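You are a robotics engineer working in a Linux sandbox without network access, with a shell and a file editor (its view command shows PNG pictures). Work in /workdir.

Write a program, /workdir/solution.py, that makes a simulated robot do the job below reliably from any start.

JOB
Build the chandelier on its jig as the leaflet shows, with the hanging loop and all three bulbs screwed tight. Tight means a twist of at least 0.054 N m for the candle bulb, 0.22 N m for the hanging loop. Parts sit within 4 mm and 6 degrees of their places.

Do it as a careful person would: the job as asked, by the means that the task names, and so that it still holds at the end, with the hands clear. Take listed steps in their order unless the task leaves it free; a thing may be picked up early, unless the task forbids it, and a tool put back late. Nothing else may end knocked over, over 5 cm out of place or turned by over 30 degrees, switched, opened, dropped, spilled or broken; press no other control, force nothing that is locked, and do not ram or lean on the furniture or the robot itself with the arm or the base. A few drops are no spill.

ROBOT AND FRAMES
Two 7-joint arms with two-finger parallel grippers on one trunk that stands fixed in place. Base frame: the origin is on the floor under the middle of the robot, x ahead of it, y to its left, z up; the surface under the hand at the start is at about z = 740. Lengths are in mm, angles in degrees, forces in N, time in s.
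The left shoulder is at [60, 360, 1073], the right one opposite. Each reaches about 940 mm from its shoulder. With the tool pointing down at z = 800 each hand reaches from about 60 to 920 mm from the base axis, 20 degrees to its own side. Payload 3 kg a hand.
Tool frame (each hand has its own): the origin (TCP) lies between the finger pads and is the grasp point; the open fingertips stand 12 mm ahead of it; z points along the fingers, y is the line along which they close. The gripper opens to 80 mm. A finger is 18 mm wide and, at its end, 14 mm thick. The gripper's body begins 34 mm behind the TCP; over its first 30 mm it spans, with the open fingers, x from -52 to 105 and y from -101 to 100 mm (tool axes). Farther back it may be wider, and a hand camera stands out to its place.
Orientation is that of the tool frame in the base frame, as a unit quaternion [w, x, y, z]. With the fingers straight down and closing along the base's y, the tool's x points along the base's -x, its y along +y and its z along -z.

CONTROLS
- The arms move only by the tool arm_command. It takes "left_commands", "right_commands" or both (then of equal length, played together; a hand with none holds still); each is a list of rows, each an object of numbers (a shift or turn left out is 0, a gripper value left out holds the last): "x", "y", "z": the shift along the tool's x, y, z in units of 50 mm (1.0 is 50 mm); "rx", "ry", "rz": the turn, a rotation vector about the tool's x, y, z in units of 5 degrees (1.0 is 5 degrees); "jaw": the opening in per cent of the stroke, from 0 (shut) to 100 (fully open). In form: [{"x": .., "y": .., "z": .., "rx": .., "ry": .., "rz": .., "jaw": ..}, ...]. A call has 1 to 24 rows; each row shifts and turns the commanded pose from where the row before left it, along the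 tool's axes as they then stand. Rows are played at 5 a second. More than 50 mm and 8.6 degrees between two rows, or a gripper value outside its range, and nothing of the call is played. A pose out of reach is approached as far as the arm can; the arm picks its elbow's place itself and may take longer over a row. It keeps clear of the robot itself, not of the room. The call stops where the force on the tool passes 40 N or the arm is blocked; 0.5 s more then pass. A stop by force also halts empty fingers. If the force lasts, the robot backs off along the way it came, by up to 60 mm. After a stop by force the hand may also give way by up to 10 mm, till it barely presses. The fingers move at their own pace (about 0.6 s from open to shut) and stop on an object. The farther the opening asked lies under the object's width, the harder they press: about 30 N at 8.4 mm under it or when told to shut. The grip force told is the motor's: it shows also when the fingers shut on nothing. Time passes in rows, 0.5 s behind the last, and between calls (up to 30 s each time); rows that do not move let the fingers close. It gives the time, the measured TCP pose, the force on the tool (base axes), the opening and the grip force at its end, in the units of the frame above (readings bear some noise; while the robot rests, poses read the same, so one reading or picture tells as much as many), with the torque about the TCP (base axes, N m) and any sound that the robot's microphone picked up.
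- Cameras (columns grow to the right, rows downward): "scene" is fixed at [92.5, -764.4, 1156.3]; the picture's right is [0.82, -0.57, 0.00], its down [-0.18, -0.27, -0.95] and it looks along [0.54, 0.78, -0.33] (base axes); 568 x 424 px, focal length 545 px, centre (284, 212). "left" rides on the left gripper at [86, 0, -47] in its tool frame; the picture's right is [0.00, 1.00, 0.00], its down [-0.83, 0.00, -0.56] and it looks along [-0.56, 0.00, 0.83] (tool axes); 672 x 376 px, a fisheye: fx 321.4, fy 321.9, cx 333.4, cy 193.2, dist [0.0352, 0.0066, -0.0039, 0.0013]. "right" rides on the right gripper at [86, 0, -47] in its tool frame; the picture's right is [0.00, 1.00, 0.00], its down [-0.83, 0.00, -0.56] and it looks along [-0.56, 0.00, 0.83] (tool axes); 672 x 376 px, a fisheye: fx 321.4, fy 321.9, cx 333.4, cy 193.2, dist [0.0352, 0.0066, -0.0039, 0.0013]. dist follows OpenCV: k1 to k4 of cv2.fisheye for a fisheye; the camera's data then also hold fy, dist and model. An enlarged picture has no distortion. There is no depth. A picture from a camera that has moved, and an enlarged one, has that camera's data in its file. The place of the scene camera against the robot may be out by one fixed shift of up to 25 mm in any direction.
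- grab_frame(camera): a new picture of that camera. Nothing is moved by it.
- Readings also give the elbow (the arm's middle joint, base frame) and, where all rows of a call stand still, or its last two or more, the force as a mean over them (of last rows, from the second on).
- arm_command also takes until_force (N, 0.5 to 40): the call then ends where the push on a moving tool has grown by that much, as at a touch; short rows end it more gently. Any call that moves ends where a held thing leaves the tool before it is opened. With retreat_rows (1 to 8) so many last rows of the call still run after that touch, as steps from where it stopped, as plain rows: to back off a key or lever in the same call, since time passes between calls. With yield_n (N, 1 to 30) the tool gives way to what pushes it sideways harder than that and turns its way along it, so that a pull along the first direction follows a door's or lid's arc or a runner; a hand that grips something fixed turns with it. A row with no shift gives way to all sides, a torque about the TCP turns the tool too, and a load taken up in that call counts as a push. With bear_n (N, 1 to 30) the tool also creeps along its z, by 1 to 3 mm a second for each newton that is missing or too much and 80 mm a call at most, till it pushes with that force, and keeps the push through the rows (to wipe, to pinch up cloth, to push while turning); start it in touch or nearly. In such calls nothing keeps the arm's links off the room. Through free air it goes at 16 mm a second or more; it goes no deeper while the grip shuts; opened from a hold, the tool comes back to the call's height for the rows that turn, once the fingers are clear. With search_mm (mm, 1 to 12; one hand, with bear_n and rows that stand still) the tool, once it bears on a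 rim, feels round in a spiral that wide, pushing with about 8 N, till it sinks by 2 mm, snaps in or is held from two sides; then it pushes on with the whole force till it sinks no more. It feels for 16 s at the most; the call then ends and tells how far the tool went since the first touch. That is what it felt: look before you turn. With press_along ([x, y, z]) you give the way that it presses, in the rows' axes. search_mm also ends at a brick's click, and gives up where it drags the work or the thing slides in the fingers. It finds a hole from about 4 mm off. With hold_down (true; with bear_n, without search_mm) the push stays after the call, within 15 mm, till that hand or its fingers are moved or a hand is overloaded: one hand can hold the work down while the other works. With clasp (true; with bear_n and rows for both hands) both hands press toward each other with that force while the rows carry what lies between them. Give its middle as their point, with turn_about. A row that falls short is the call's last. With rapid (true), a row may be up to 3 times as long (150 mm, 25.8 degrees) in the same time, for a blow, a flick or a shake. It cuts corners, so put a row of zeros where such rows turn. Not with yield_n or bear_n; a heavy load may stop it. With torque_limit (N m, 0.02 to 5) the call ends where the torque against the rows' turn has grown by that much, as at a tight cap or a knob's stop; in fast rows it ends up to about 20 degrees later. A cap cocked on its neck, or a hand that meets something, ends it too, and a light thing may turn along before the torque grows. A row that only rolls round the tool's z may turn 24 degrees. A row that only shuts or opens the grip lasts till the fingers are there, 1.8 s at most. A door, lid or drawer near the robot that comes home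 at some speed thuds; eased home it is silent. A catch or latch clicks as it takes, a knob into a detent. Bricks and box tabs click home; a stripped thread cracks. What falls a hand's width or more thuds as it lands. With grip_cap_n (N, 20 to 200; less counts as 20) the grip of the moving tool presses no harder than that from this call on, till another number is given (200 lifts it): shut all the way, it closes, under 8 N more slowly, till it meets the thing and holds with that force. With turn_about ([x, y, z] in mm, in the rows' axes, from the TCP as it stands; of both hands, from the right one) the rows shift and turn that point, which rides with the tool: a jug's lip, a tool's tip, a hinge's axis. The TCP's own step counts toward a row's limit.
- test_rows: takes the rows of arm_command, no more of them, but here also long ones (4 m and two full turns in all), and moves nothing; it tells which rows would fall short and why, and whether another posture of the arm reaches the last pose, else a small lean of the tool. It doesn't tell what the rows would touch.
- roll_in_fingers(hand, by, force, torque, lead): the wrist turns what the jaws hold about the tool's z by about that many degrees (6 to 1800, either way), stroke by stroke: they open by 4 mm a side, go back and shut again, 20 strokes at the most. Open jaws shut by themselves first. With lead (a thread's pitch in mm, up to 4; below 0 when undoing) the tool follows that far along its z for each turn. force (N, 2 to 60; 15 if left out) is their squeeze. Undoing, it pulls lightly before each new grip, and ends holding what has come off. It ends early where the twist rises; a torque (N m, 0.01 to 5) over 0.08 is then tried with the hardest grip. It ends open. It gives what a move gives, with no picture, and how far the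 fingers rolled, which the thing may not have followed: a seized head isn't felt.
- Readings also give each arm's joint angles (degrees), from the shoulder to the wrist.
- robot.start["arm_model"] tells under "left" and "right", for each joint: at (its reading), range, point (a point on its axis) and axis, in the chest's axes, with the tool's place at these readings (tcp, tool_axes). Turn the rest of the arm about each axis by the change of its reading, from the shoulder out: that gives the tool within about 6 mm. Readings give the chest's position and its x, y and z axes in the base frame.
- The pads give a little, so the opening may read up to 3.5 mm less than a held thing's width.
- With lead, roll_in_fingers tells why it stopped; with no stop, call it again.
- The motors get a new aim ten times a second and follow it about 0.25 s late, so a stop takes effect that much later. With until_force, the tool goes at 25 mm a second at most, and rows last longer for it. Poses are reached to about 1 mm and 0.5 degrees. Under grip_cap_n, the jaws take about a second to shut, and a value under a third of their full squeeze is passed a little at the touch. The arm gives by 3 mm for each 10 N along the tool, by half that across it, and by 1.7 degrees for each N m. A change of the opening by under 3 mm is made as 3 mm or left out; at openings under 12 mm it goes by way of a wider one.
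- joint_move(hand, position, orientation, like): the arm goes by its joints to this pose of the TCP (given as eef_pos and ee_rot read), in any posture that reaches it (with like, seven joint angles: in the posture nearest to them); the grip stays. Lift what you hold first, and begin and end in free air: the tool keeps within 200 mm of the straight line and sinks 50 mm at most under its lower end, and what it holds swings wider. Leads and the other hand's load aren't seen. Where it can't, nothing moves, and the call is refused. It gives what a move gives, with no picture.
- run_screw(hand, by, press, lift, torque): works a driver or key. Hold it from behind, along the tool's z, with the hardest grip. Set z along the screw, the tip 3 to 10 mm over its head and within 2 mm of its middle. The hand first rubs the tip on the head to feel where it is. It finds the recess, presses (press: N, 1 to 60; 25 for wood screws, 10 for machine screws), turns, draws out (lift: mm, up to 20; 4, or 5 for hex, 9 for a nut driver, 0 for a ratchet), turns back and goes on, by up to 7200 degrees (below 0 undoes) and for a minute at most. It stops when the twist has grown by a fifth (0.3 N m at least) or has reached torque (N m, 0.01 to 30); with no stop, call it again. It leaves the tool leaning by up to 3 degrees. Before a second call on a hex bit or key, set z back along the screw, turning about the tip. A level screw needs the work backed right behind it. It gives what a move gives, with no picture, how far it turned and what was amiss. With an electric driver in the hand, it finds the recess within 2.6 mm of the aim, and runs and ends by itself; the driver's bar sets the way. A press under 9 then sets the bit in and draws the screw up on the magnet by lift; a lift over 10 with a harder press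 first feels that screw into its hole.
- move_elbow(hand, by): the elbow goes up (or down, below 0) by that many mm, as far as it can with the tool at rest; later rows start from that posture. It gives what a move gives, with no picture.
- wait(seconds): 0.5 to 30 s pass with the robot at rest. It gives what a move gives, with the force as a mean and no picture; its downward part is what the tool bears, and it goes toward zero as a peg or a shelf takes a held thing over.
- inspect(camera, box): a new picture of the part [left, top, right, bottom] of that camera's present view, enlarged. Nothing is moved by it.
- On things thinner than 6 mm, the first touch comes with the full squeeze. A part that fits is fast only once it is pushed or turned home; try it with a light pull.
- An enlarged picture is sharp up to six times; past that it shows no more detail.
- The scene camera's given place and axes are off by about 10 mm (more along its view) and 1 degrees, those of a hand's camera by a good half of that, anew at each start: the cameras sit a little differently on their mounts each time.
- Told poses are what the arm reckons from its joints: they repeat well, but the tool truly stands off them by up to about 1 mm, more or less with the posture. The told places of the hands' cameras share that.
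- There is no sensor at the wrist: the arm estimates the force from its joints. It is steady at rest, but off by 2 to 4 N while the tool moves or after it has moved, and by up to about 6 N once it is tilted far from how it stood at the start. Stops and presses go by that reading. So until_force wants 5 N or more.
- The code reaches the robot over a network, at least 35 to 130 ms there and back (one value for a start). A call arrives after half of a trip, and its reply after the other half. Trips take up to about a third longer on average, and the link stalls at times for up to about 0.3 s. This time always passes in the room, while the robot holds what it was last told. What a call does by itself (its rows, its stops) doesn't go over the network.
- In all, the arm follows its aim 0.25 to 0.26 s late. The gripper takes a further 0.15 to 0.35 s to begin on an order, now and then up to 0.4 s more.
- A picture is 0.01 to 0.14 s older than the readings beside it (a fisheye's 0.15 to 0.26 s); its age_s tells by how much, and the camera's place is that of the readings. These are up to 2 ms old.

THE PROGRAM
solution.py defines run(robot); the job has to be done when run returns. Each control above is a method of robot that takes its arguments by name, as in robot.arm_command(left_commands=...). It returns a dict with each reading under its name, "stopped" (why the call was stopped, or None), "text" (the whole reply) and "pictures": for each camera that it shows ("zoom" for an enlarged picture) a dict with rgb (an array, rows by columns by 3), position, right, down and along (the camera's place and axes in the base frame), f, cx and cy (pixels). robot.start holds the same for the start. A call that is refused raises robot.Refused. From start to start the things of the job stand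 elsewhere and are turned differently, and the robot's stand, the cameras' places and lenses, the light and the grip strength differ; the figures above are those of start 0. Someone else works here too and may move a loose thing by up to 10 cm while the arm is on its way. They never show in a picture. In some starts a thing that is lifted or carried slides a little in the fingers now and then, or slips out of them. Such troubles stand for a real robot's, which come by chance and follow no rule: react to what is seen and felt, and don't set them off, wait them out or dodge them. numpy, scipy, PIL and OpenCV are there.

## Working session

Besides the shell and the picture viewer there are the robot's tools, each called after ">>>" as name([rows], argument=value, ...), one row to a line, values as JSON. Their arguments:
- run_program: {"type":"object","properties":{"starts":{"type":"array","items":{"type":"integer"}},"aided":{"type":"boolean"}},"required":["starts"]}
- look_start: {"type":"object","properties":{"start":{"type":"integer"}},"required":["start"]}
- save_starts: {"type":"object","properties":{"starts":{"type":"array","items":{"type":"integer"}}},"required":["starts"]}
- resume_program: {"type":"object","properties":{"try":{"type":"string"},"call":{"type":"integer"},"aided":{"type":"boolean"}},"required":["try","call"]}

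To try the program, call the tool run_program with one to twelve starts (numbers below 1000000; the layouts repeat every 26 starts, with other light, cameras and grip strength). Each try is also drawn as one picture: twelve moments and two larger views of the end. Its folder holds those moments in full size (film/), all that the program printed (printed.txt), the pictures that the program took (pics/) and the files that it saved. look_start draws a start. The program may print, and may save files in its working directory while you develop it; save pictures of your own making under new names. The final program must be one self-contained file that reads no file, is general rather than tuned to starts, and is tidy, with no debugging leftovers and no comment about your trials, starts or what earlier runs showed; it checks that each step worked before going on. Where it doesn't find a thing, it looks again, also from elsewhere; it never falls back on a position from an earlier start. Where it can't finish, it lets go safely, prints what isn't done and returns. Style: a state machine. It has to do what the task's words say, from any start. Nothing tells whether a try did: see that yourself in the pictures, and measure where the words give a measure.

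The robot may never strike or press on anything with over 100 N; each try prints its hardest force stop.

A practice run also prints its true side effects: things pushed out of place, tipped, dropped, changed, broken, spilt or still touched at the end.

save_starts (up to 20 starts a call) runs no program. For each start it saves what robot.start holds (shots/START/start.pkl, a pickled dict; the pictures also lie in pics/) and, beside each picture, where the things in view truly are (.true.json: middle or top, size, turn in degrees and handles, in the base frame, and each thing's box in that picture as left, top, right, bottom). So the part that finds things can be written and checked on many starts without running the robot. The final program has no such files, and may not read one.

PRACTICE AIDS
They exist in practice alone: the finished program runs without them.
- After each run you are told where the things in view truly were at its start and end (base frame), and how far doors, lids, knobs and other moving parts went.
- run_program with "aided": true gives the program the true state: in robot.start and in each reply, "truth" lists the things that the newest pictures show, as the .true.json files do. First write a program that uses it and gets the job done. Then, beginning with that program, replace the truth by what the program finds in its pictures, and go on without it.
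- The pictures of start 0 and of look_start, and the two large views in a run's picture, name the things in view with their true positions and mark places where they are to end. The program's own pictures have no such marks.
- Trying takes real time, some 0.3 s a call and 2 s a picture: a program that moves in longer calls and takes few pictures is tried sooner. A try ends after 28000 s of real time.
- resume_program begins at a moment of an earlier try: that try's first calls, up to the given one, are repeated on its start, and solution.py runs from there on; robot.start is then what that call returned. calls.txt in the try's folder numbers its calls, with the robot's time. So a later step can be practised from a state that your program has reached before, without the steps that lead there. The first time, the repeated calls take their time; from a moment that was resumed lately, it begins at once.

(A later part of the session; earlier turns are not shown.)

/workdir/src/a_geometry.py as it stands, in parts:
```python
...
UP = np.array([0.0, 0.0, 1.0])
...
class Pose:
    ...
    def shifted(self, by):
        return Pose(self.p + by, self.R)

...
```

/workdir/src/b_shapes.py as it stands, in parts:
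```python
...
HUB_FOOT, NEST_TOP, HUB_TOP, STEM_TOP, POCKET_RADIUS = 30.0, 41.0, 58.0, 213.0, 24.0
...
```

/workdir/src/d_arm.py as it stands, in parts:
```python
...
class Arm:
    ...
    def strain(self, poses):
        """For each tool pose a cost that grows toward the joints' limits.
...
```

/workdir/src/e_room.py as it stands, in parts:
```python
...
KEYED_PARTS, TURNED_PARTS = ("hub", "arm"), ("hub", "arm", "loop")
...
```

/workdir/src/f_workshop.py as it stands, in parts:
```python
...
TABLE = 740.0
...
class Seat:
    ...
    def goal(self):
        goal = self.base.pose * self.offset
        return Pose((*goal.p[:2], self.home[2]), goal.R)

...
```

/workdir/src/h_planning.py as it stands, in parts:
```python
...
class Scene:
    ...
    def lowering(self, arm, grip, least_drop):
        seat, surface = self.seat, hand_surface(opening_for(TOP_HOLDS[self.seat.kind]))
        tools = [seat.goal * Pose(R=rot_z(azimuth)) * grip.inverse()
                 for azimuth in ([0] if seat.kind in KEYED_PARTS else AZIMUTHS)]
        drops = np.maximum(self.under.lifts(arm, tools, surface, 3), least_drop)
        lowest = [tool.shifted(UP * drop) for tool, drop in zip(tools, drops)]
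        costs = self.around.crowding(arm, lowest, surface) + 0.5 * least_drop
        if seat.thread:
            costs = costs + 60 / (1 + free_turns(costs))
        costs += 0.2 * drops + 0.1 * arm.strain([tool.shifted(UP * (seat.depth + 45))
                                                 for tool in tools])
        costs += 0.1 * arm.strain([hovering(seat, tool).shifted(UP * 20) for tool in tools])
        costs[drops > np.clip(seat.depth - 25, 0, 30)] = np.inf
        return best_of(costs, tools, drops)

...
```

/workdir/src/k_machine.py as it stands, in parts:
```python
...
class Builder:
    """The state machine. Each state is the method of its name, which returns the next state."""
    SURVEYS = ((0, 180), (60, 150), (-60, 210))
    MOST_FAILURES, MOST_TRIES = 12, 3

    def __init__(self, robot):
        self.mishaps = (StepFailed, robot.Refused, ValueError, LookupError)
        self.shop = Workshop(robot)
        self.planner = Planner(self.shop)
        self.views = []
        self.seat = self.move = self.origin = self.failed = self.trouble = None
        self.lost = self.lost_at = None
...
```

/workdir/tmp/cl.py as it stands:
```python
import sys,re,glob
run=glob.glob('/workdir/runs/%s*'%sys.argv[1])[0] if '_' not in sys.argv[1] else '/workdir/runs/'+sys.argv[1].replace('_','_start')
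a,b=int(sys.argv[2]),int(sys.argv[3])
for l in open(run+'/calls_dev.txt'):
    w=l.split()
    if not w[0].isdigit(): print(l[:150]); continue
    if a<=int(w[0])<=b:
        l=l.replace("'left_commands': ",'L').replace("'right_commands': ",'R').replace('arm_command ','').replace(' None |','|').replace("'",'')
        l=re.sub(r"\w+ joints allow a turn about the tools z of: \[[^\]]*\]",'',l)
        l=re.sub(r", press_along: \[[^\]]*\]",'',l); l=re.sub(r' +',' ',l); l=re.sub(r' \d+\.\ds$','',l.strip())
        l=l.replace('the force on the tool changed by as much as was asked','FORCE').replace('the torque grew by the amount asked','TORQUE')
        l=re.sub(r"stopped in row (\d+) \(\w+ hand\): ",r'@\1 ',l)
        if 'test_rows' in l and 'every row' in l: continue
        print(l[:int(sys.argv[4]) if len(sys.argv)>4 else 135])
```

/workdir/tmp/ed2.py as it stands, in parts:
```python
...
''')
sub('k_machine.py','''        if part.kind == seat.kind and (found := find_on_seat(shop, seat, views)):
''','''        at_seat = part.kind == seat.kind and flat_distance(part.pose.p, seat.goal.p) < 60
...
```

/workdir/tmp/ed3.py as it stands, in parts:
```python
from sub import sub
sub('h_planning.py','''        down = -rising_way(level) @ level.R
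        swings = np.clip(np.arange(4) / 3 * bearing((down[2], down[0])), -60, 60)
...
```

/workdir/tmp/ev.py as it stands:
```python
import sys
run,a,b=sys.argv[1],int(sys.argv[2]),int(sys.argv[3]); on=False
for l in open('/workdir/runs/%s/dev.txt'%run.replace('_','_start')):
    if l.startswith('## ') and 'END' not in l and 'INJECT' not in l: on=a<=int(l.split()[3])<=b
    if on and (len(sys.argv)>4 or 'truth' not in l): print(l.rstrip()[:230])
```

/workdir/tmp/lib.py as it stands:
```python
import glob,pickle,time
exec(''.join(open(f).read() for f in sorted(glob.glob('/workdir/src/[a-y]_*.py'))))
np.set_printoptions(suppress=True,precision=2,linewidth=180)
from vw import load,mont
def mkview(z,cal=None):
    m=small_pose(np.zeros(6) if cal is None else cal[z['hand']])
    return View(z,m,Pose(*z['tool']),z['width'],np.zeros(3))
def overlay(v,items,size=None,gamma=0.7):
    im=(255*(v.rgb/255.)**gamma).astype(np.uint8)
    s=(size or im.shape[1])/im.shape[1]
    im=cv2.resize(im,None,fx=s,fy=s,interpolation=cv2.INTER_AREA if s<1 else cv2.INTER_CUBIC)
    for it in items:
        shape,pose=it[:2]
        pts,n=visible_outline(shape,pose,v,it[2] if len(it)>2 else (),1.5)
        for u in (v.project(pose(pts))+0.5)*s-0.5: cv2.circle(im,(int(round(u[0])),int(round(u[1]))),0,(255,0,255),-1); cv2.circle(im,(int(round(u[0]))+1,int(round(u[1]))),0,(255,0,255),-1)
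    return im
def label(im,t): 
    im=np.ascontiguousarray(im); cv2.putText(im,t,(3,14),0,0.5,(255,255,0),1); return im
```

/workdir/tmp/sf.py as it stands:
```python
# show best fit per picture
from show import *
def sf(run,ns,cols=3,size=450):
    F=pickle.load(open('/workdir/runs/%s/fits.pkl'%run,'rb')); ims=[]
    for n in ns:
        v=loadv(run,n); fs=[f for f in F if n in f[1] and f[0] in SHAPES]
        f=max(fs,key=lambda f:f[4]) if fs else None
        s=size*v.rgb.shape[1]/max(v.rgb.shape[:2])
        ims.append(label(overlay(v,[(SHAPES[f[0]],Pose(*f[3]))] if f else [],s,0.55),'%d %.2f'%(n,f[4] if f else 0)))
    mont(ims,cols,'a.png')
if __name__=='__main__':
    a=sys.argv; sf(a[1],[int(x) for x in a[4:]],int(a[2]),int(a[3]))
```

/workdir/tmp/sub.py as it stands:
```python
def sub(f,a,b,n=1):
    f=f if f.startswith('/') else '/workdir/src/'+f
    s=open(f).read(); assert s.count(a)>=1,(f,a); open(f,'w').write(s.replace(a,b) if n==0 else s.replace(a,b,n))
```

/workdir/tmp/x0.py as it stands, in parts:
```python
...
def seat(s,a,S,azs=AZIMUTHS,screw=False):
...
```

```bash
cd /workdir/tmp; python3 - <<'E'
from sub import sub
sub('h_planning.py','''        costs[drops > np.clip(seat.depth - 25, 0, 30)] = np.inf
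        return best_of''','''        if seat.kind in KEYED_PARTS:
            over_stem = UP * (TABLE + STEM_TOP - seat.goal.p[2])
            costs += np.minimum(arm.strain([tool.shifted(over_stem) for tool in tools]), 8)
        costs[drops > np.clip(seat.depth - 25, 0, 30)] = np.inf
        return best_of''')
sub('k_machine.py','MOST_FAILURES, MOST_TRIES = 12, 3','MOST_FAILURES, MOST_TRIES = 20, 3')
E
python3 ev.py 046_123 905 1030 t | cut -c1-200
```

```text
## hand_over call 923 t 1426.9 bulb
   fit bulb [932] at [409.6  49.8 844.7] d [-0.8  0.4  0. ] r [ 0.  -1.1  1.5] score 0.41
   fit bulb [932] at [410.6  51.3 838.1] d [ 0.3  1.8 -6.5] r [-0.8 -0.7  0.8] score 0.27
   fit bulb [933, 932] at [409.7  49.7 844.7] d [-0.6  0.2  0. ] r [-0.   0.2 -0.1] score 0.39
   fit bulb [933, 932] at [410.7  51.2 837.9] d [ 0.4  1.7 -6.7] r [-1.3 -0.9  1. ] score 0.29
   fit bulb [933, 932] at [408.3  48.8 837.4] d [-2.1 -0.7  4.7] r [-0.6  2.3 -2.1] score 0.36
   fit bulb [933, 932] at [408.2  48.6 829.9] d [-2.1 -0.9  7.2] r [-0.7  2.8 -3. ] score 0.21
   fit bulb [933, 932] at [408.6  52.4 837.8] d [-0.8  2.8 -6.9] r [ 0.6 -0.4  0.6] score 0.32
   fit bulb [933, 932] at [411.1  52.5 837.6] d [-0.2  2.9 -7.1] r [-0.7 -1.   1.3] score 0.31
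   fit bulb [933, 932] at [407.5  50.  845.9] d [-1.   0.1  0.9] r [ 0.8 -0.5  0.7] score 0.25
   fit bulb [933, 932] at [409.5  52.4 845. ] d [-2.7  2.5  0.1] r [ 0.4 -1.5  2.2] score 0.23
   fit bulb [933, 932] at [408.8  52.1 838.2] d [-1.6  3.9 -6.8] r [ 0.4  1.8 -2.3] score 0.34
   fit bulb [933, 932] at [407.9  47.9 850. ] d [-1.4 -0.3  4.9] r [ 1.1 -2.1  3. ] score 0.24
   fit bulb [933, 932] at [411.1  51.6 838.3] d [-0.4  3.3 -6.8] r [ 4.9 -0.7  1.1] score 0.31
   fit bulb [933, 932] at [405.7  50.1 846.1] d [-2.6  1.5  0.8] r [ 3.9 -0.8  1.3] score 0.23
   fit bulb [933, 932] at [409.8  49.6 849.1] d [-2.6  1.   3.8] r [-2.7  1.3 -1.6] score 0.31
   fit bulb [933, 932] at [409.1  48.4 853.4] d [-1.3 -2.4  8.7] r [ 3.9  1.1 -1.1] score 0.25
   fit bulb [933, 932] at [408.6  54.  837.3] d [-0.9  3.1 -7.5] r [-1.  -0.4  0.6] score 0.37
   fit bulb [933, 932] at [410.8  53.9 837. ] d [-0.4  3.  -7.7] r [-0.3 -0.7  0.8] score 0.30
   fit bulb [933, 932] at [408.8  52.3 844.5] d [ 0.   1.2 -0.5] r [-0.5  0.2 -0.2] score 0.22
   fit bulb [933, 932] at [411.5  54.2 837.4] d [-0.4  3.1 -7.5] r [-4.5 -1.8  1.9] score 0.28
   fit bulb [933, 932] at [408.8  50.6 839.8] d [-1.6  3.6 -5.9] r [ 0.4  0.6 -0.6] score 0.33
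   fit bulb [933, 932] at [408.9  50.2 839.9] d [-0.4  3.  -5.9] r [ 0.1 -0.5  0.8] score 0.25
   fit bulb [933, 932] at [409.8  49.8 846.9] d [-1.7  2.7  1.1] r [-3.5 -1.4  2.2] score 0.24
   fit bulb [933, 932] at [409.4  46.6 849.2] d [ 1.2 -0.9  3.2] r [ 4.9  0.9 -1.8] score 0.32
   fit bulb [933, 932] at [411.5  43.6 854.4] d [-1.1 -3.9  8.4] r [-2.8  2.6 -3.9] score 0.28
   fit bulb [933, 932] at [410.2  52.6 843.5] d [-0.1  0.5 -1.5] r [-0.8  0.  -0. ] score 0.30
   fit bulb [933, 932] at [408.4  53.9 843.5] d [-1.3  1.7 -1.5] r [-0.8 -0.9  1.2] score 0.39
   fit bulb [933, 932] at [410.7  55.9 836.3] d [-0.3  3.7 -8.8] r [2.8 0.1 0.1] score 0.48
   fit bulb [933, 932] at [408.1  48.8 853.7] d [-1.  -3.6  8.4] r [ 4.  -1.5  1.5] score 0.26
   fit bulb [933, 932] at [411.8  55.4 836.4] d [ 0.2  3.  -8.8] r [ 0.5  1.  -1. ] score 0.27
   fit bulb [933, 932] at [409.1  46.8 849.2] d [-1.3  0.8  2.5] r [ 2.5 -1.1  1.9] score 0.47
   fit bulb [933, 932] at [409.1  56.7 836.2] d [-1.2  3.4 -9.4] r [-0.4 -1.4  1.5] score 0.38
   fit bulb [933, 932] at [409.3  45.2 852.8] d [-1.1 -0.2  4.9] r [ 5.8  0.5 -0.5] score 0.44
   fit bulb [933, 932] at [409.6  57.  844. ] d [-0.7  2.8 -2.5] r [ 2.5 -0.1  0.3] score 0.34
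   fit bulb [933, 932] at [409.   45.8 849.1] d [-1.4  0.8 -0.1] r [ 1.2  0.7 -1. ] score 0.27
   fit bulb [933, 932] at [409.5  53.  854.7] d [-0.8 -1.9  7. ] r [ 2.2 -0.3  0.5] score 0.25
   fit bulb [933, 932] at [406.9  45.9 855.7] d [-3.5  0.8  5.2] r [ 8.2 -2.1  8.8] score 0.17
   fit bulb [933, 932] at [408.1  57.2 850. ] d [-2.2  1.9  1. ] r [ 1.4 -0.7  0.6] score 0.26
   fit bulb [933, 932] at [414.3  38.3 856.5] d [ 3.9 -7.2  4.7] r [ 1.3 -1.5  2. ] score 0.06
   fit bulb [933, 932] at [409.8  55.4 851. ] d [-0.5  0.1  0.6] r [-2.7  1.3 -2.9] score 0.25
   fit bulb [939] at [410.1  49.3 845.6] d [ 0.4 -0.4  0.9] r [ 2.4  0.8 -0.6] score 0.17
   fit bulb [939] at [409.5  48.1 844.7] d [-0.2 -0.5 -0.1] r [ 0.  -0.4  0.4] score 0.19
   fit bulb [939] at [409.4  50.4 844.3] d [-0.4 -0.4 -0.4] r [-0.7 -0.6  0.3] score 0.18
   fit bulb [939] at [410.8  47.3 845.3] d [ 1.1 -0.3  0.1] r [-1.2  0.3 -0.7] score 0.19
   fit bulb [939] at [408.6  51.6 842.1] d [-1.1 -0.2 -2.9] r [-5.3 -0.6  0.2] score 0.22
   fit bulb [939] at [410.4  46.5 845.3] d [ 0.6 -0.1 -0.5] r [-1.5  0.1 -0.4] score 0.18
   fit bulb [939] at [409.6  51.9 848.4] d [-0.1 -0.9  2.9] r [3.3 0.2 0. ] score 0.17
## recover call 939 t 1454.1 bulb TROUBLE: the left camera does not see the bulb
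## hand_over call 940 t 1455.6 bulb
   fit bulb [948] at [409.3  49.  844.6] d [-0.1 -0.1 -0.3] r [ 0.1  0.7 -0.8] score 0.33
   fit bulb [948] at [409.   49.3 844.6] d [-0.3  0.2 -0.3] r [-0.3  1.7 -2.1] score 0.35
   fit bulb [949, 948] at [409.3  49.  844.5] d [-0.  -0.1 -0.3] r [ 0.   0.7 -0.9] score 0.44
   fit bulb [949, 948] at [408.7  52.3 837.6] d [-0.6  3.2 -7.2] r [-2.  -1.   1.3] score 0.37
   fit bulb [949, 948] at [410.   46.4 837.7] d [ 0.7 -2.7  4.8] r [-1.5 -1.2  1.3] score 0.39
   fit bulb [949, 948] at [409.1  46.9 832.5] d [-0.2 -2.2  9.6] r [ 1.4  0.4 -0.4] score 0.12
   fit bulb [949, 948] at [408.3  52.  837.9] d [-0.1  2.7 -7.2] r [-0.6 -0.   0. ] score 0.33
   fit bulb [949, 948] at [410.5  51.2 837.6] d [ 0.3  2.1 -7.2] r [-0.6 -0.7  0.8] score 0.30
   fit bulb [949, 948] at [408.6  50.2 844.8] d [ 0.9  0.4 -0.6] r [-0.4 -0.9  1.1] score 0.28
   fit bulb [949, 948] at [409.1  51.2 845. ] d [-2.1  1.9  0. ] r [ 0.  -1.3  1.8] score 0.22
   fit bulb [949, 948] at [408.2  51.7 838.3] d [-1.1  3.9 -6.9] r [-1.   0.7 -0.9] score 0.25
   fit bulb [949, 948] at [408.2  50.3 838.8] d [-0.2  2.3 -6.5] r [-0.4 -0.8  1. ] score 0.23
   fit bulb [949, 948] at [410.4  49.4 838.4] d [ 0.   1.6 -6.7] r [ 0.9 -0.5  0.7] score 0.29
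   fit bulb [949, 948] at [404.7  49.7 847.2] d [-2.7  1.2  1.6] r [ 4.1 -0.6  1. ] score 0.22
   fit bulb [949, 948] at [409.6  48.  848.8] d [-1.8  0.1  3.5] r [-3.9  1.7 -2.3] score 0.31
   fit bulb [949, 948] at [408.8  53.3 837. ] d [-0.5  2.9 -7.9] r [-0.2 -2.9  3.4] score 0.33
   fit bulb [949, 948] at [408.4  54.  837.4] d [-0.2  3.3 -7.7] r [-1.9  0.   0. ] score 0.39
   fit bulb [949, 948] at [410.4  53.  837. ] d [ 0.3  2.6 -7.8] r [-1.4 -0.3  0.3] score 0.32
   fit bulb [949, 948] at [406.7  51.7 844.4] d [-1.3  0.7 -1. ] r [ 0.  -1.4  1.9] score 0.32
   fit bulb [949, 948] at [411.2  52.9 837.5] d [ 0.4  2.4 -7.5] r [-4.7 -2.   1.9] score 0.29
   fit bulb [949, 948] at [408.6  49.8 839.8] d [-0.7  3.1 -6. ] r [-1.2  0.6 -0.7] score 0.31
   fit bulb [949, 948] at [408.5  49.9 839.8] d [ 0.2  3.  -6.1] r [-1.2 -1.1  1.6] score 0.27
   fit bulb [949, 948] at [409.8  49.2 846.6] d [-0.7  2.6  0.8] r [ 0.3 -2.2  3.2] score 0.25
   fit bulb [949, 948] at [408.8  44.7 848.9] d [ 1.5 -2.6  2.7] r [ 0.2 -0.6  0.6] score 0.27
   fit bulb [949, 948] at [410.6  44.  854.4] d [-1.  -2.8  8.5] r [-0.5  2.  -2.7] score 0.25
   fit bulb [949, 948] at [409.4  51.8 843.4] d [ 0.1  0.  -1.9] r [-0.6 -1.1  1.2] score 0.41
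   fit bulb [949, 948] at [407.7  55.7 836.2] d [-1.   3.8 -9.3] r [ 0.3 -0.7  0.9] score 0.35
   fit bulb [949, 948] at [410.5  54.8 836.4] d [ 0.6  3.1 -8.9] r [ 2.7 -0.1  0.1] score 0.44
   fit bulb [949, 948] at [406.9  53.7 844. ] d [-1.3  1.5 -1.8] r [ 0.2 -1.2  1.4] score 0.32
   fit bulb [949, 948] at [410.8  54.8 836.1] d [ 0.2  3.  -9.2] r [ 0.3  0.3 -0.3] score 0.27
   fit bulb [949, 948] at [409.2  46.2 846.5] d [-0.1  0.6 -0.2] r [ 0.6  0.1 -0.1] score 0.36
   fit bulb [949, 948] at [409.4  53.9 843.2] d [ 0.1  1.  -2.8] r [ 0.5  0.4 -0.4] score 0.43
   fit bulb [949, 948] at [408.7  44.7 852.5] d [-0.7 -0.2  4.7] r [ 6.4  0.6 -0.8] score 0.44
   fit bulb [949, 948] at [409.3  55.5 844. ] d [ 0.1  1.7 -3. ] r [ 1.9  0.2 -0.1] score 0.31
   fit bulb [949, 948] at [407.6  43.  854.8] d [-1.8 -1.6  5.6] r [ 4.5  0.5 -0.4] score 0.29
   fit bulb [949, 948] at [409.2  56.  844.8] d [-0.1  1.6 -3.3] r [ 2.  -0.1 -0. ] score 0.36
   fit bulb [949, 948] at [405.7  45.6 856.2] d [-3.7  1.1  5.8] r [ 5.9 -1.2  6.6] score 0.17
   fit bulb [949, 948] at [407.8  55.8 849.6] d [-1.5  1.1  0.1] r [-2.2 -0.5  0.3] score 0.31
   fit bulb [949, 948] at [410.   42.7 854.9] d [ 0.6 -2.1  3.1] r [-0.6 -0.4  0.1] score 0.07
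   fit bulb [949, 948] at [408.8  54.8 850.9] d [-0.4  0.1  0.1] r [-2.2  2.  -4.3] score 0.26
   fit bulb [954] at [409.5  48.9 845.8] d [ 0.3 -0.1  1.3] r [ 2.5  0.6 -0.5] score 0.18
   fit bulb [954] at [408.8  47.3 844.7] d [-0.5 -0.5 -0. ] r [ 0.6 -0.5  0.6] score 0.18
   fit bulb [954] at [408.2  49.4 844.3] d [-1.1 -0.7 -0.2] r [ 0.3 -0.7  0.4] score 0.21
   fit bulb [954] at [410.   47.1 845.2] d [0.7 0.3 0.1] r [-1.3  0.1 -0.3] score 0.25
   fit bulb [954] at [407.7  50.8 841.9] d [-1.6 -0.4 -3. ] r [-4.  -1.1  0.4] score 0.21
   fit bulb [954] at [409.8  45.5 845.4] d [ 0.5 -0.3 -0.4] r [-1.3  0.1 -0.3] score 0.17
   fit bulb [954] at [409.8  51.7 849.1] d [ 0.5 -0.6  3.7] r [ 2.1  0.4 -0. ] score 0.19
## recover call 954 t 1476.5 bulb TROUBLE: the left camera does not see the bulb
## hand_over call 955 t 1478.1 bulb
   fit bulb [963] at [408.9  49.8 844.8] d [-0.3  0.2  0.1] r [ 0.   0.5 -0.5] score 0.34
   fit bulb [963] at [408.7  49.8 844.7] d [-0.6  0.1  0. ] r [-0.3  1.2 -1.5] score 0.36
   fit bulb [964, 963] at [408.9  49.8 844.8] d [-0.4  0.1  0.2] r [-0.   0.7 -0.9] score 0.44
   fit bulb [964, 963] at [410.1  50.9 838.1] d [ 0.8  1.2 -6.5] r [-2.6 -1.4  1.6] score 0.34
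   fit bulb [964, 963] at [408.2  48.5 837.8] d [-1.1 -1.2  5.2] r [ 1.9  2.4 -2.7] score 0.39
   fit bulb [964, 963] at [409.1  50.5 826.9] d [-0.2  0.8  4.2] r [ 3.6 -0.1  0.5] score 0.15
   fit bulb [964, 963] at [407.9  52.6 838. ] d [-0.5  2.6 -6.8] r [ 1.2 -0.8  1. ] score 0.36
   fit bulb [964, 963] at [410.6  51.7 838. ] d [ 0.3  2.1 -6.6] r [-1.7 -1.8  2.1] score 0.33
   fit bulb [964, 963] at [410.8  51.1 838.1] d [ 3.3  0.8 -7. ] r [ 1.9 -0.1 -0.5] score 0.20
   fit bulb [964, 963] at [411.8  50.3 838.4] d [ 0.5  0.5 -6.3] r [-1.9 -0.1 -0.1] score 0.28
   fit bulb [964, 963] at [410.1  49.8 838.8] d [ 0.8  1.5 -6.2] r [ 0.2 -0.9  1.1] score 0.27
   fit bulb [964, 963] at [408.8  47.  849.6] d [ 0.6 -1.5  4.5] r [ 1.9 -0.9  1.1] score 0.32
   fit bulb [964, 963] at [410.   51.  838.5] d [-0.4  2.8 -6.4] r [ 4.1 -0.6  1.1] score 0.30
   fit bulb [964, 963] at [405.2  49.2 846.1] d [-2.1  0.2  0.7] r [ 3.8 -1.7  2.4] score 0.22
   fit bulb [964, 963] at [409.4  48.9 849.1] d [-2.2  0.4  4. ] r [-3.8  0.9 -1.2] score 0.32
   fit bulb [964, 963] at [408.1  48.9 853.8] d [-1.1 -2.2  9.1] r [ 5.3 -0.5  0.9] score 0.33
   fit bulb [964, 963] at [408.   54.7 837.6] d [-0.5  3.4 -7.3] r [-1.6 -0.4  0.6] score 0.40
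   fit bulb [964, 963] at [409.2  54.7 837.2] d [-0.9  3.6 -7.4] r [-3.6  0.9 -1.1] score 0.35
   fit bulb [964, 963] at [407.7  54.3 837.9] d [-0.1  2.7 -7.3] r [-1.2 -1.6  1.9] score 0.19
   fit bulb [964, 963] at [410.9  53.8 837.6] d [-0.1  2.6 -7.1] r [-1.  -0.1  0.1] score 0.19
   fit bulb [964, 963] at [408.8  49.7 839.9] d [-0.5  2.7 -5.8] r [-1.   0.1 -0.1] score 0.36
   fit bulb [964, 963] at [407.8  46.4 839.6] d [-0.3 -0.9 -6.2] r [-1.8  1.2 -1.7] score 0.24
   fit bulb [964, 963] at [410.7  46.2 840.1] d [ 0.1 -0.8 -5.5] r [-4.2 -0.3  0.2] score 0.28
   fit bulb [964, 963] at [409.4  41.6 854.1] d [ 2.3 -6.3  8. ] r [-6.5  2.4 -3.4] score 0.23
   fit bulb [964, 963] at [410.3  45.  854.7] d [-1.4 -2.2  8.9] r [-1.   1.3 -1.8] score 0.25
   fit bulb [964, 963] at [409.   52.6 843.6] d [-0.2  0.2 -1.5] r [-0.9 -1.6  1.8] score 0.40
   fit bulb [964, 963] at [408.1  56.1 837.1] d [-0.5  3.5 -8.1] r [-2.2 -0.1  0.2] score 0.32
   fit bulb [964, 963] at [409.6  56.4 836.4] d [-0.3  4.  -8.5] r [3.4 0.1 0.1] score 0.44
   fit bulb [964, 963] at [406.5  54.3 844.5] d [-1.5  1.4 -1.2] r [ 2.5 -0.3  0.5] score 0.31
   fit bulb [964, 963] at [410.9  55.8 836.6] d [ 0.3  3.2 -8.4] r [ 1.3  1.1 -1. ] score 0.32
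   fit bulb [964, 963] at [408.2  50.1 839. ] d [-1.1  4.1 -7.7] r [-1.3  0.2 -0.2] score 0.15
   fit bulb [964, 963] at [407.5  56.2 843.6] d [-1.7  2.5 -2.2] r [ 0.1 -1.3  1.5] score 0.30
   fit bulb [964, 963] at [407.5  45.2 851.4] d [-1.8 -0.1  3.5] r [ 7.9 -0.8  1.9] score 0.39
   fit bulb [964, 963] at [409.   57.2 844.3] d [-0.2  2.5 -2.5] r [ 3.   0.2 -0. ] score 0.38
   fit bulb [964, 963] at [408.7  45.2 849.2] d [-0.7  0.3 -0.1] r [ 0.2 -0.4  1.1] score 0.26
   fit bulb [964, 963] at [408.   53.5 854.8] d [-1.2 -1.8  6.8] r [-0.  -0.5  0.7] score 0.25
   fit bulb [964, 963] at [405.3  45.3 856.7] d [-4.1  0.4  6. ] r [ 5.8 -1.4  7.9] score 0.18
   fit bulb [964, 963] at [407.3  58.7 847.5] d [-1.9  3.  -1.9] r [ 1.6 -0.5 -0. ] score 0.24
   fit bulb [964, 963] at [409.5  45.  854.1] d [ 0.2 -0.2  2.1] r [ 0.2 -0.   0.1] score 0.12
   fit bulb [964, 963] at [408.6  55.2 853.8] d [-0.6 -0.5  2.9] r [-1.1  0.4 -1. ] score 0.17
   fit bulb [970] at [407.9  49.9 844. ] d [-1.   0.1 -0.8] r [-1.6 -0.5  0.4] score 0.15
   fit bulb [970] at [408.6  48.3 844.8] d [-0.3 -0.3 -0.1] r [ 0.1 -0.3  0.4] score 0.18
   fit bulb [970] at [408.3  50.3 844.2] d [-0.6 -0.6 -0.6] r [ 0.2 -1.   0.5] score 0.22
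   fit bulb [970] at [409.9  47.8 845.6] d [1.  0.2 0.3] r [-1.5  0.2 -0.5] score 0.26
   fit bulb [970] at [408.   52.1 842.4] d [-0.8  0.1 -2.8] r [-5.5 -0.8  0.3] score 0.22
   fit bulb [970] at [409.4  46.5 845.5] d [ 0.5 -0.2 -0.4] r [-1.1  0.1 -0.4] score 0.17
   fit bulb [970] at [408.1  52.8 845.8] d [-0.7 -0.2  0.1] r [ 0.4 -0.4  0. ] score 0.17
## recover call 970 t 1500.0 bulb TROUBLE: the left camera does not see the bulb
## put_back call 971 t 1501.6 bulb
   fit bulb [983] at [ 730.7 -385.5  790.6] d [-0.6 -1.   0.2] r [-0.3  0.3 -0.6] score 0.38
   fit bulb [983] at [ 730.7 -384.9  791.1] d [-0.7 -0.4  0.7] r [-1.4  0.9 -1.3] score 0.33
   fit bulb [984, 983] at [ 730.6 -385.4  790.6] d [-0.7 -1.   0.2] r [-0.5  0.3 -0.4] score 0.41
   fit bulb [984, 983] at [ 733.8 -381.2  786.4] d [ 2.4  3.3 -4. ] r [ 0.8 -0.7  1.2] score 0.43
   fit bulb [984, 983] at [ 733.  -385.   780.2] d [-0.8  0.4  1.5] r [ 1.3  0.5 -1.9] score 0.35
   fit bulb [984, 983] at [ 731.  -389.3  773.2] d [-4.8 -3.1  4.3] r [-2.2  2.6 -1.3] score 0.41
   fit bulb [984, 983] at [ 732.8 -381.2  786.6] d [ 0.8  4.  -3.8] r [-1.2  1.1 -1.4] score 0.31
   fit bulb [984, 983] at [ 731.3 -379.6  787.2] d [ 0.8  4.4 -3. ] r [ 1.  -1.3  3.3] score 0.41
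   fit bulb [984, 983] at [ 734.  -382.2  786.3] d [ 1.4  3.8 -4. ] r [ 0.9  0.9 -3.1] score 0.29
   fit bulb [984, 983] at [ 731.2 -380.2  786.7] d [ 1.6  3.5 -3.3] r [ 2.4 -0.2 -1.1] score 0.29
   fit bulb [984, 983] at [ 733.7 -381.1  787.6] d [ 2.4  2.9 -4.1] r [-2.   0.9 -0.9] score 0.32
   fit bulb [984, 983] at [ 733.9 -381.3  787.7] d [ 1.8  3.4 -4. ] r [-1.5  1.5 -2.4] score 0.35
   fit bulb [984, 983] at [ 732.  -380.3  787.9] d [ 1.7  3.2 -3.7] r [-0.2 -0.1  0.5] score 0.36
   fit bulb [984, 983] at [ 728.8 -385.9  795.7] d [-3.9 -0.4  4.1] r [ 3.   0.5 -3.2] score 0.30
   fit bulb [984, 983] at [ 729.3 -386.1  791.6] d [ 0.  -3.   0.3] r [ 1.   0.5 -2.1] score 0.35
   fit bulb [984, 983] at [ 733.9 -381.6  784.6] d [ 2.6  3.7 -4.7] r [-0.9 -0.4  2.2] score 0.37
   fit bulb [984, 983] at [ 733.7 -382.   784.8] d [ 1.9  3.9 -4.5] r [ 0.5 -0.2  0.4] score 0.36
   fit bulb [984, 983] at [ 732.3 -380.8  784.8] d [ 1.7  4.  -4.4] r [ 2.5 -0.2 -1.5] score 0.36
   fit bulb [984, 983] at [ 733.9 -383.   784.4] d [ 1.7  3.7 -4.9] r [ 1.  -0.  -0.6] score 0.23
   fit bulb [984, 983] at [ 731.3 -380.1  785.2] d [ 1.4  4.5 -3.7] r [ 1.2 -0.5  0.8] score 0.26
   fit bulb [984, 983] at [ 733.6 -381.2  788.1] d [ 2.6  2.6 -5. ] r [ 0.9  1.1 -3.2] score 0.36
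   fit bulb [984, 983] at [ 733.4 -381.1  789.6] d [ 1.5  3.4 -3.5] r [ 1.9 -0.9  0.9] score 0.26
   fit bulb [984, 983] at [ 731.9 -379.4  789.8] d [ 2.   3.8 -3.1] r [ 3.  -0.8  0.1] score 0.27
   fit bulb [984, 983] at [ 730.4 -389.8  799.5] d [-2.3 -4.4  6.7] r [-2.6  0.2  1.3] score 0.13
   fit bulb [984, 983] at [ 726.4 -386.8  799.4] d [-2.4 -3.9  6.9] r [-0.8  1.6 -3.5] score 0.27
   fit bulb [984, 983] at [ 729.4 -385.   787.8] d [-1.7  1.4 -0.6] r [ 0.6 -0.9  3.5] score 0.38
   fit bulb [984, 983] at [ 734.3 -382.7  783.4] d [ 2.8  4.2 -5.1] r [ 0.1  0.7 -2.8] score 0.30
   fit bulb [984, 983] at [ 732.7 -381.2  783. ] d [ 2.2  4.7 -5.3] r [-2.5  1.4 -2. ] score 0.49
   fit bulb [984, 983] at [ 735.2 -382.5  782. ] d [ 3.5  5.1 -6.5] r [ 0.8 -0.7  1.7] score 0.19
   fit bulb [984, 983] at [ 731.8 -381.2  782.2] d [ 1.9  4.5 -5.9] r [-1.3  1.1 -2.5] score 0.39
   fit bulb [984, 983] at [ 733.1 -380.   789.8] d [ 2.5  3.9 -4.5] r [ 3.5 -0.6 -0.7] score 0.19
   fit bulb [984, 983] at [ 734.1 -382.8  781.9] d [ 3.3  4.8 -5.9] r [ 0.2  0.  -0.5] score 0.41
   fit bulb [984, 983] at [ 730.3 -387.1  796.9] d [ 0.1 -2.7  1.4] r [-1.5  0.7 -0.9] score 0.27
   fit bulb [984, 983] at [ 730.3 -389.   784.8] d [-0.  -0.1 -2.7] r [-4.7  2.  -1.7] score 0.39
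   fit bulb [984, 983] at [ 729.1 -388.4  797.9] d [-0.6 -3.3  1.3] r [-6.3  1.4 -0. ] score 0.25
   fit bulb [984, 983] at [ 730.2 -388.4  786.2] d [ 0.4  1.7 -1.4] r [-0.7  0.3 -0.5] score 0.31
   fit bulb [984, 983] at [ 729.  -389.1  798.1] d [-0.  -3.   0.7] r [-2.1  0.2 -0.3] score 0.23
   fit bulb [984, 983] at [ 730.8 -391.3  785.6] d [ 1.6 -0.  -2.5] r [-1.1  2.6 -2.4] score 0.33
   fit bulb [984, 983] at [ 727.3 -388.2  798.9] d [-1.2 -0.9  1.1] r [ 2.7 -0.1  1.2] score 0.26
   fit bulb [984, 983] at [ 727.2 -394.4  792.2] d [-1.5 -2.1  3.3] r [-1.1 -0.   0.5] score 0.19
   fit bulb [989] at [ 740.3 -385.2  760. ] d [ 8.2 -1.9  0. ] r [-0.   0.   0.1] score 0.10
   fit bulb [989] at [ 740.3 -385.2  759.9] d [ 8.1 -1.9 -0.1] r [-0.9  0.3  0.8] score 0.14
## recover call 989 t 1529.4 bulb TROUBLE: the bulb is not where it should be
## search call 990 t 1530.7 bulb
   fit bulb [1001, 1015, 995, 1007] at [ 742.3 -354.   759.8] d [-1.6 -0.2 -0.2] r [-0.  -0.   4.1] score 0.73
   fit bulb [1001, 1015, 995, 1007] at [ 742.3 -354.1  758.9] d [-1.5 -0.2 -1.1] r [-0.6 -0.   4.2] score 0.76
   fit bulb [1001, 1015, 995, 1007] at [ 742.9 -411.4  760. ] d [ 0.9  0.7 -0. ] r [ 0.  -0.  -0.2] score 0.20
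   fit bulb [1001, 1015, 995, 1007] at [ 742.8 -411.8  759.8] d [ 0.7  0.3 -0.2] r [ 0.3 -0.  -0.2] score 0.20
   fit bulb [1007, 995, 1015, 1001] at [ 811.3 -574.   760. ] d [0.4 0.2 0. ] r [ 0.  -0.  -1.8] score 0.14
   fit bulb [1007, 995, 1015, 1001] at [ 811.2 -573.9  760.4] d [0.3 0.4 0.3] r [ 0.  -0.7 -1.5] score 0.14
## plan call 1016 t 1573.5 bulb
   PLAN bulb [ 742.3 -354.   759.8] right az 79 tilt 24 Hold(height=6, width=11, aside=0, gap=9) left seat 15.9
## fetch call 1016 t 1573.5 bulb
   fit bulb [1022] at [ 741.5 -353.2  760.1] d [-0.8  0.8  0. ] r [-0.6  0.1  2. ] score 0.40
   fit bulb [1022] at [ 741.2 -353.1  757.9] d [-1.1  0.9 -1.9] r [-3.1  0.5  2.3] score 0.45
   fit bulb [1022] at [ 745.  -347.5  758.6] d [ 3.6  5.7 -1.5] r [-0.9  0.2  0.7] score 0.35
   fit bulb [1022] at [ 744.2 -350.8  771.8] d [ 3.   4.8 -1.5] r [-0.8  0.1 -0.1] score 0.33
   fit bulb [1028] at [ 742.  -353.4  795.3] d [ 0.4 -0.2 -0.5] r [ 0.7 -0.2  1. ] score 0.25
   fit bulb [1028] at [ 740.4 -355.4  791. ] d [-1.2 -2.2 -4.7] r [-3.7  0.4  0.8] score 0.52
   truth [([572.0, -116.0, 759.0], 125.0, 100)]
## hand_over call 1028 t 1586.9 bulb
   fit bulb [1041] at [409.2 128.2 840.9] d [-0.3  0.3  0.2] r [ 0.7  0.2 -0.1] score 0.56
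   fit bulb [1041] at [409.2 128.6 840.9] d [-0.3  0.6  0.2] r [ 1.4  0.6 -0.5] score 0.57
   fit bulb [1048] at [410.1 131.9 841.1] d [0.9 3.7 0.2] r [ 2.3  0.7 -0.9] score 0.80
   fit bulb [1055] at [411.2 131.7 840.4] d [ 0.5 -0.1 -0.5] r [-0.8  0.  -0. ] score 0.71
   fit bulb [1055] at [411.1 131.3 840.6] d [ 0.3 -0.5 -0.4] r [-1.4  0.2 -0.2] score 0.71
   truth [([572.0, -116.0, 759.0], 125.0, 100)]
```

```bash
cd /workdir/tmp; python3 ev.py 046_123 900 922 | cut -c1-160 | grep -v "^   fit.*, " | head -20; python3 cl.py 046_123 916 939 200 | grep -v joint_move; ls ../runs/046_start123/v09[0-3]*; python3 show.py 046_start123 3 520 917 923 932 933 939 1048 -
```

```text
## plan call 903 t 1397.9 bulb
   PLAN bulb [ 618.8 -413.2  760.1] right az 42 tilt 27 Hold(height=6, width=11, aside=0, gap=9) left seat 13.7
## fetch call 903 t 1397.9 bulb
   fit bulb [916] at [ 620.4 -409.2  760.2] d [1.7 4.  0.1] r [ 0.2 -0.2  1.7] score 0.55
   fit bulb [916] at [ 620.6 -409.1  760.7] d [1.9 4.2 0.6] r [ 0.6 -0.6  1.6] score 0.57
   fit bulb [916] at [ 624.8 -403.8  757.3] d [ 4.4  5.4 -2.9] r [-1.   1.   2.1] score 0.20
   fit bulb [916] at [ 623.4 -406.9  768.9] d [ 4.7  4.3 -4.4] r [-1.9  1.8 -0.6] score 0.46
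   fit bulb [922] at [ 618.9 -409.4  794.2] d [-0.5  0.  -0.2] r [-0.5  0.6 -0. ] score 0.39
   fit bulb [922] at [ 617.6 -410.2  794.2] d [-1.8 -0.8 -0.3] r [-0.4  0.8  0.4] score 0.45
916 inspect {camera: right, box: [228, 161, 362, 309]}
917 1421.8 {R1, until_force: 12} p [ 610.3 -408.1 798.3] F [-0.4 -0.1 0.1] M [-0.07, -0.12, -0.19] w 29.2 0.0 None q [1, 31, 0, 118, -37, 45, -196] e [295, -357, 1300] |
918 1422.6 {R1, until_force: 12} p [ 610.5 -408.8 793.2] F [-0.3 -0.8 0.1] M [-0.06, -0.15, -0.13] w 29.2 0.0 None q [1, 32, -1, 118, -37, 45, -196] e [298, -357, 1297] |
919 1424.5 {R7, until_force: 8} p [ 616.7 -412.4 761.1] F [-1.8 0.5 0.3] M [-0.21, -0.24, -0.12] w 29.2 0.1 None q [1, 37, -1, 115, -38, 43, -194] e [316, -358, 1275] |
920 1425.7 {R1} p [ 616.7 -412.4 761. ] F [-1.9 0.3 0. ] M [-0.18, -0.24, -0.11] w 9.6 40.9 None q [1, 37, -1, 115, -38, 42, -195] e [316, -358, 1276] |
921 1426.9 {R3} p [ 615.8 -412.7 795.3] F [ 0.5 -2.8 -1.2] M [0.05, -0.05, -0.39] w 9.6 40.5 None q [2, 32, -2, 117, -36, 45, -197] e [299, -356, 1296] |
922 inspect {camera: right, box: [240, 269, 379, 376]}
923 grab_frame {camera: right}
924 1431.2 {L1} p [ 400.8 521.6 1079.5] F [ 0.1 -0.8 -1.8] M [0.27, 0.22, 0.14] w 50.8 0.0 None q [-26, -31, 0, 148, 0, 63, -25] e [-21, 321, 1387] |
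926 1436.0 {R19} p [452.8 -46.7 900.7] F [-1. 1. -0.5] M [-0.14, -0.17, -0.18] w 9.6 41.0 None q [15, 7, 22, 142, 44, 26, -122] e [162, -301, 1378] |
929 1440.0 {R6} p [410.1 49.7 903.1] F [-1.2 0.3 -0.3] M [-0.09, -0.23, -0.2] w 9.6 41.5 None q [40, 10, 10, 137, 80, 22, -115] e [157, -261, 1369] |
931 1442.8 {R6} p [410.4 50.2 848.6] F [-1. 0.3 0.7] M [-0.14, -0.1, -0.1] w 9.6 41.3 None q [48, 19, 1, 133, 92, 23, -127] e [177, -225, 1346] |
932 inspect {camera: right, box: [234, 291, 383, 376]}
933 grab_frame {camera: right}
935 1450.2 {L18} p [411.1 136.6 957.8] F [ 0.7 -0.8 2. ] M [0.37, 0.38, 0.01] w 50.8 0.0 None q [32, -14, -7, 157, 60, 37, -114] e [66, 368, 1399] |
937 1452.9 {L6} p [411.1 136.7 957.9] F [-0.5 -2.2 1.3] M [0.23, 0.1, 0.13] w 50.8 0.1 None q [26, -14, -1, 157, 62, 38, -115] e [62, 360, 1400] |
938 1454.1 {L3} p [411. 112.9 925.4] F [ 0.4 -1.3 2.7] M [0.33, 0.27, 0.33] w 50.8 0.1 None q [29, -7, 1, 154, 70, 34, -121] e [97, 338, 1397] |
939 inspect {camera: left, box: [228, 127, 401, 330]}
../runs/046_start123/v0903.pkl
../runs/046_start123/v0916.pkl
../runs/046_start123/v0922.pkl
../runs/046_start123/v0923.pkl
../runs/046_start123/v0932.pkl
../runs/046_start123/v0933.pkl
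../runs/046_start123/v0939.pklTraceback (most recent call last):
  File "/workdir/tmp/show.py", line 25, in <module>
    show(a[1],[int(x) for x in a[4:] if x!='-'],int(a[2]),int(a[3]),fit='-' not in a)
    ~~~~^^^^^^^^^^^^^^^^^^^^^^^^^^^^^^^^^^^^^^^^^^^^^^^^^^^^^^^^^^^^^^^^^^^^^^^^^^^^^
  File "/workdir/tmp/show.py", line 16, in show
    v=loadv(run,n)
  File "/workdir/tmp/show.py", line 8, in loadv
    z=pickle.load(open('/workdir/runs/%s/v%04d.pkl'%(run,n),'rb')); z['rgb']=cv2.imdecode(z['jpg'],1)[:,:,::-1].copy()
                  ~~~~^^^^^^^^^^^^^^^^^^^^^^^^^^^^^^^^^^^^^^^^^^^
FileNotFoundError: [Errno 2] No such file or directory: '/workdir/runs/046_start123/v0917.pkl'
```

View /workdir/tmp/a.png

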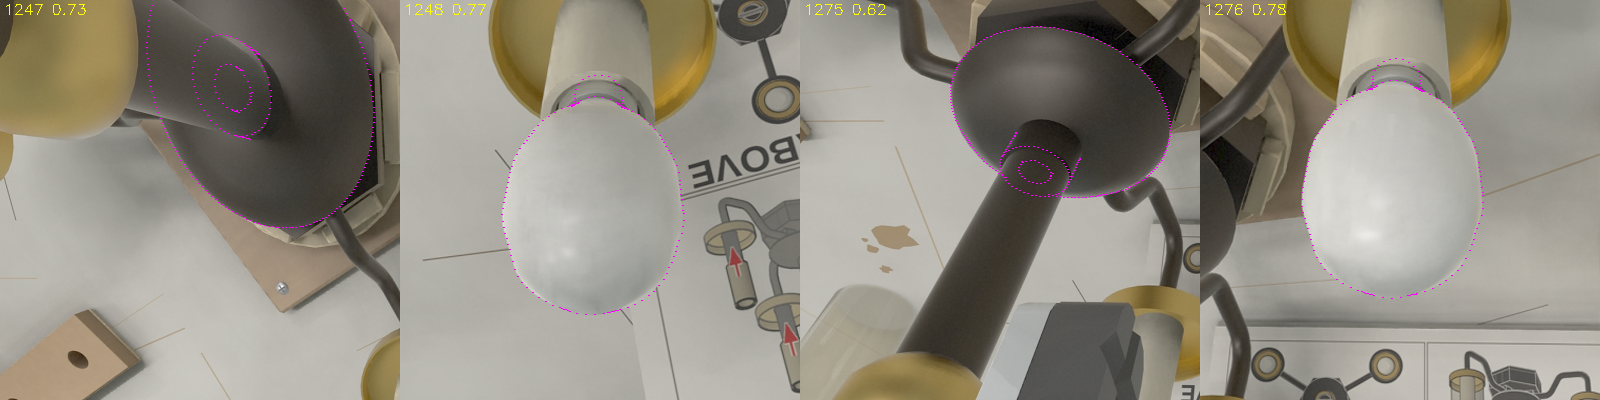

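```bash
cd /workdir/tmp; python3 sf.py 046_start123 3 480 916 922 932 933 939 1048
```

```text
(no output)
```

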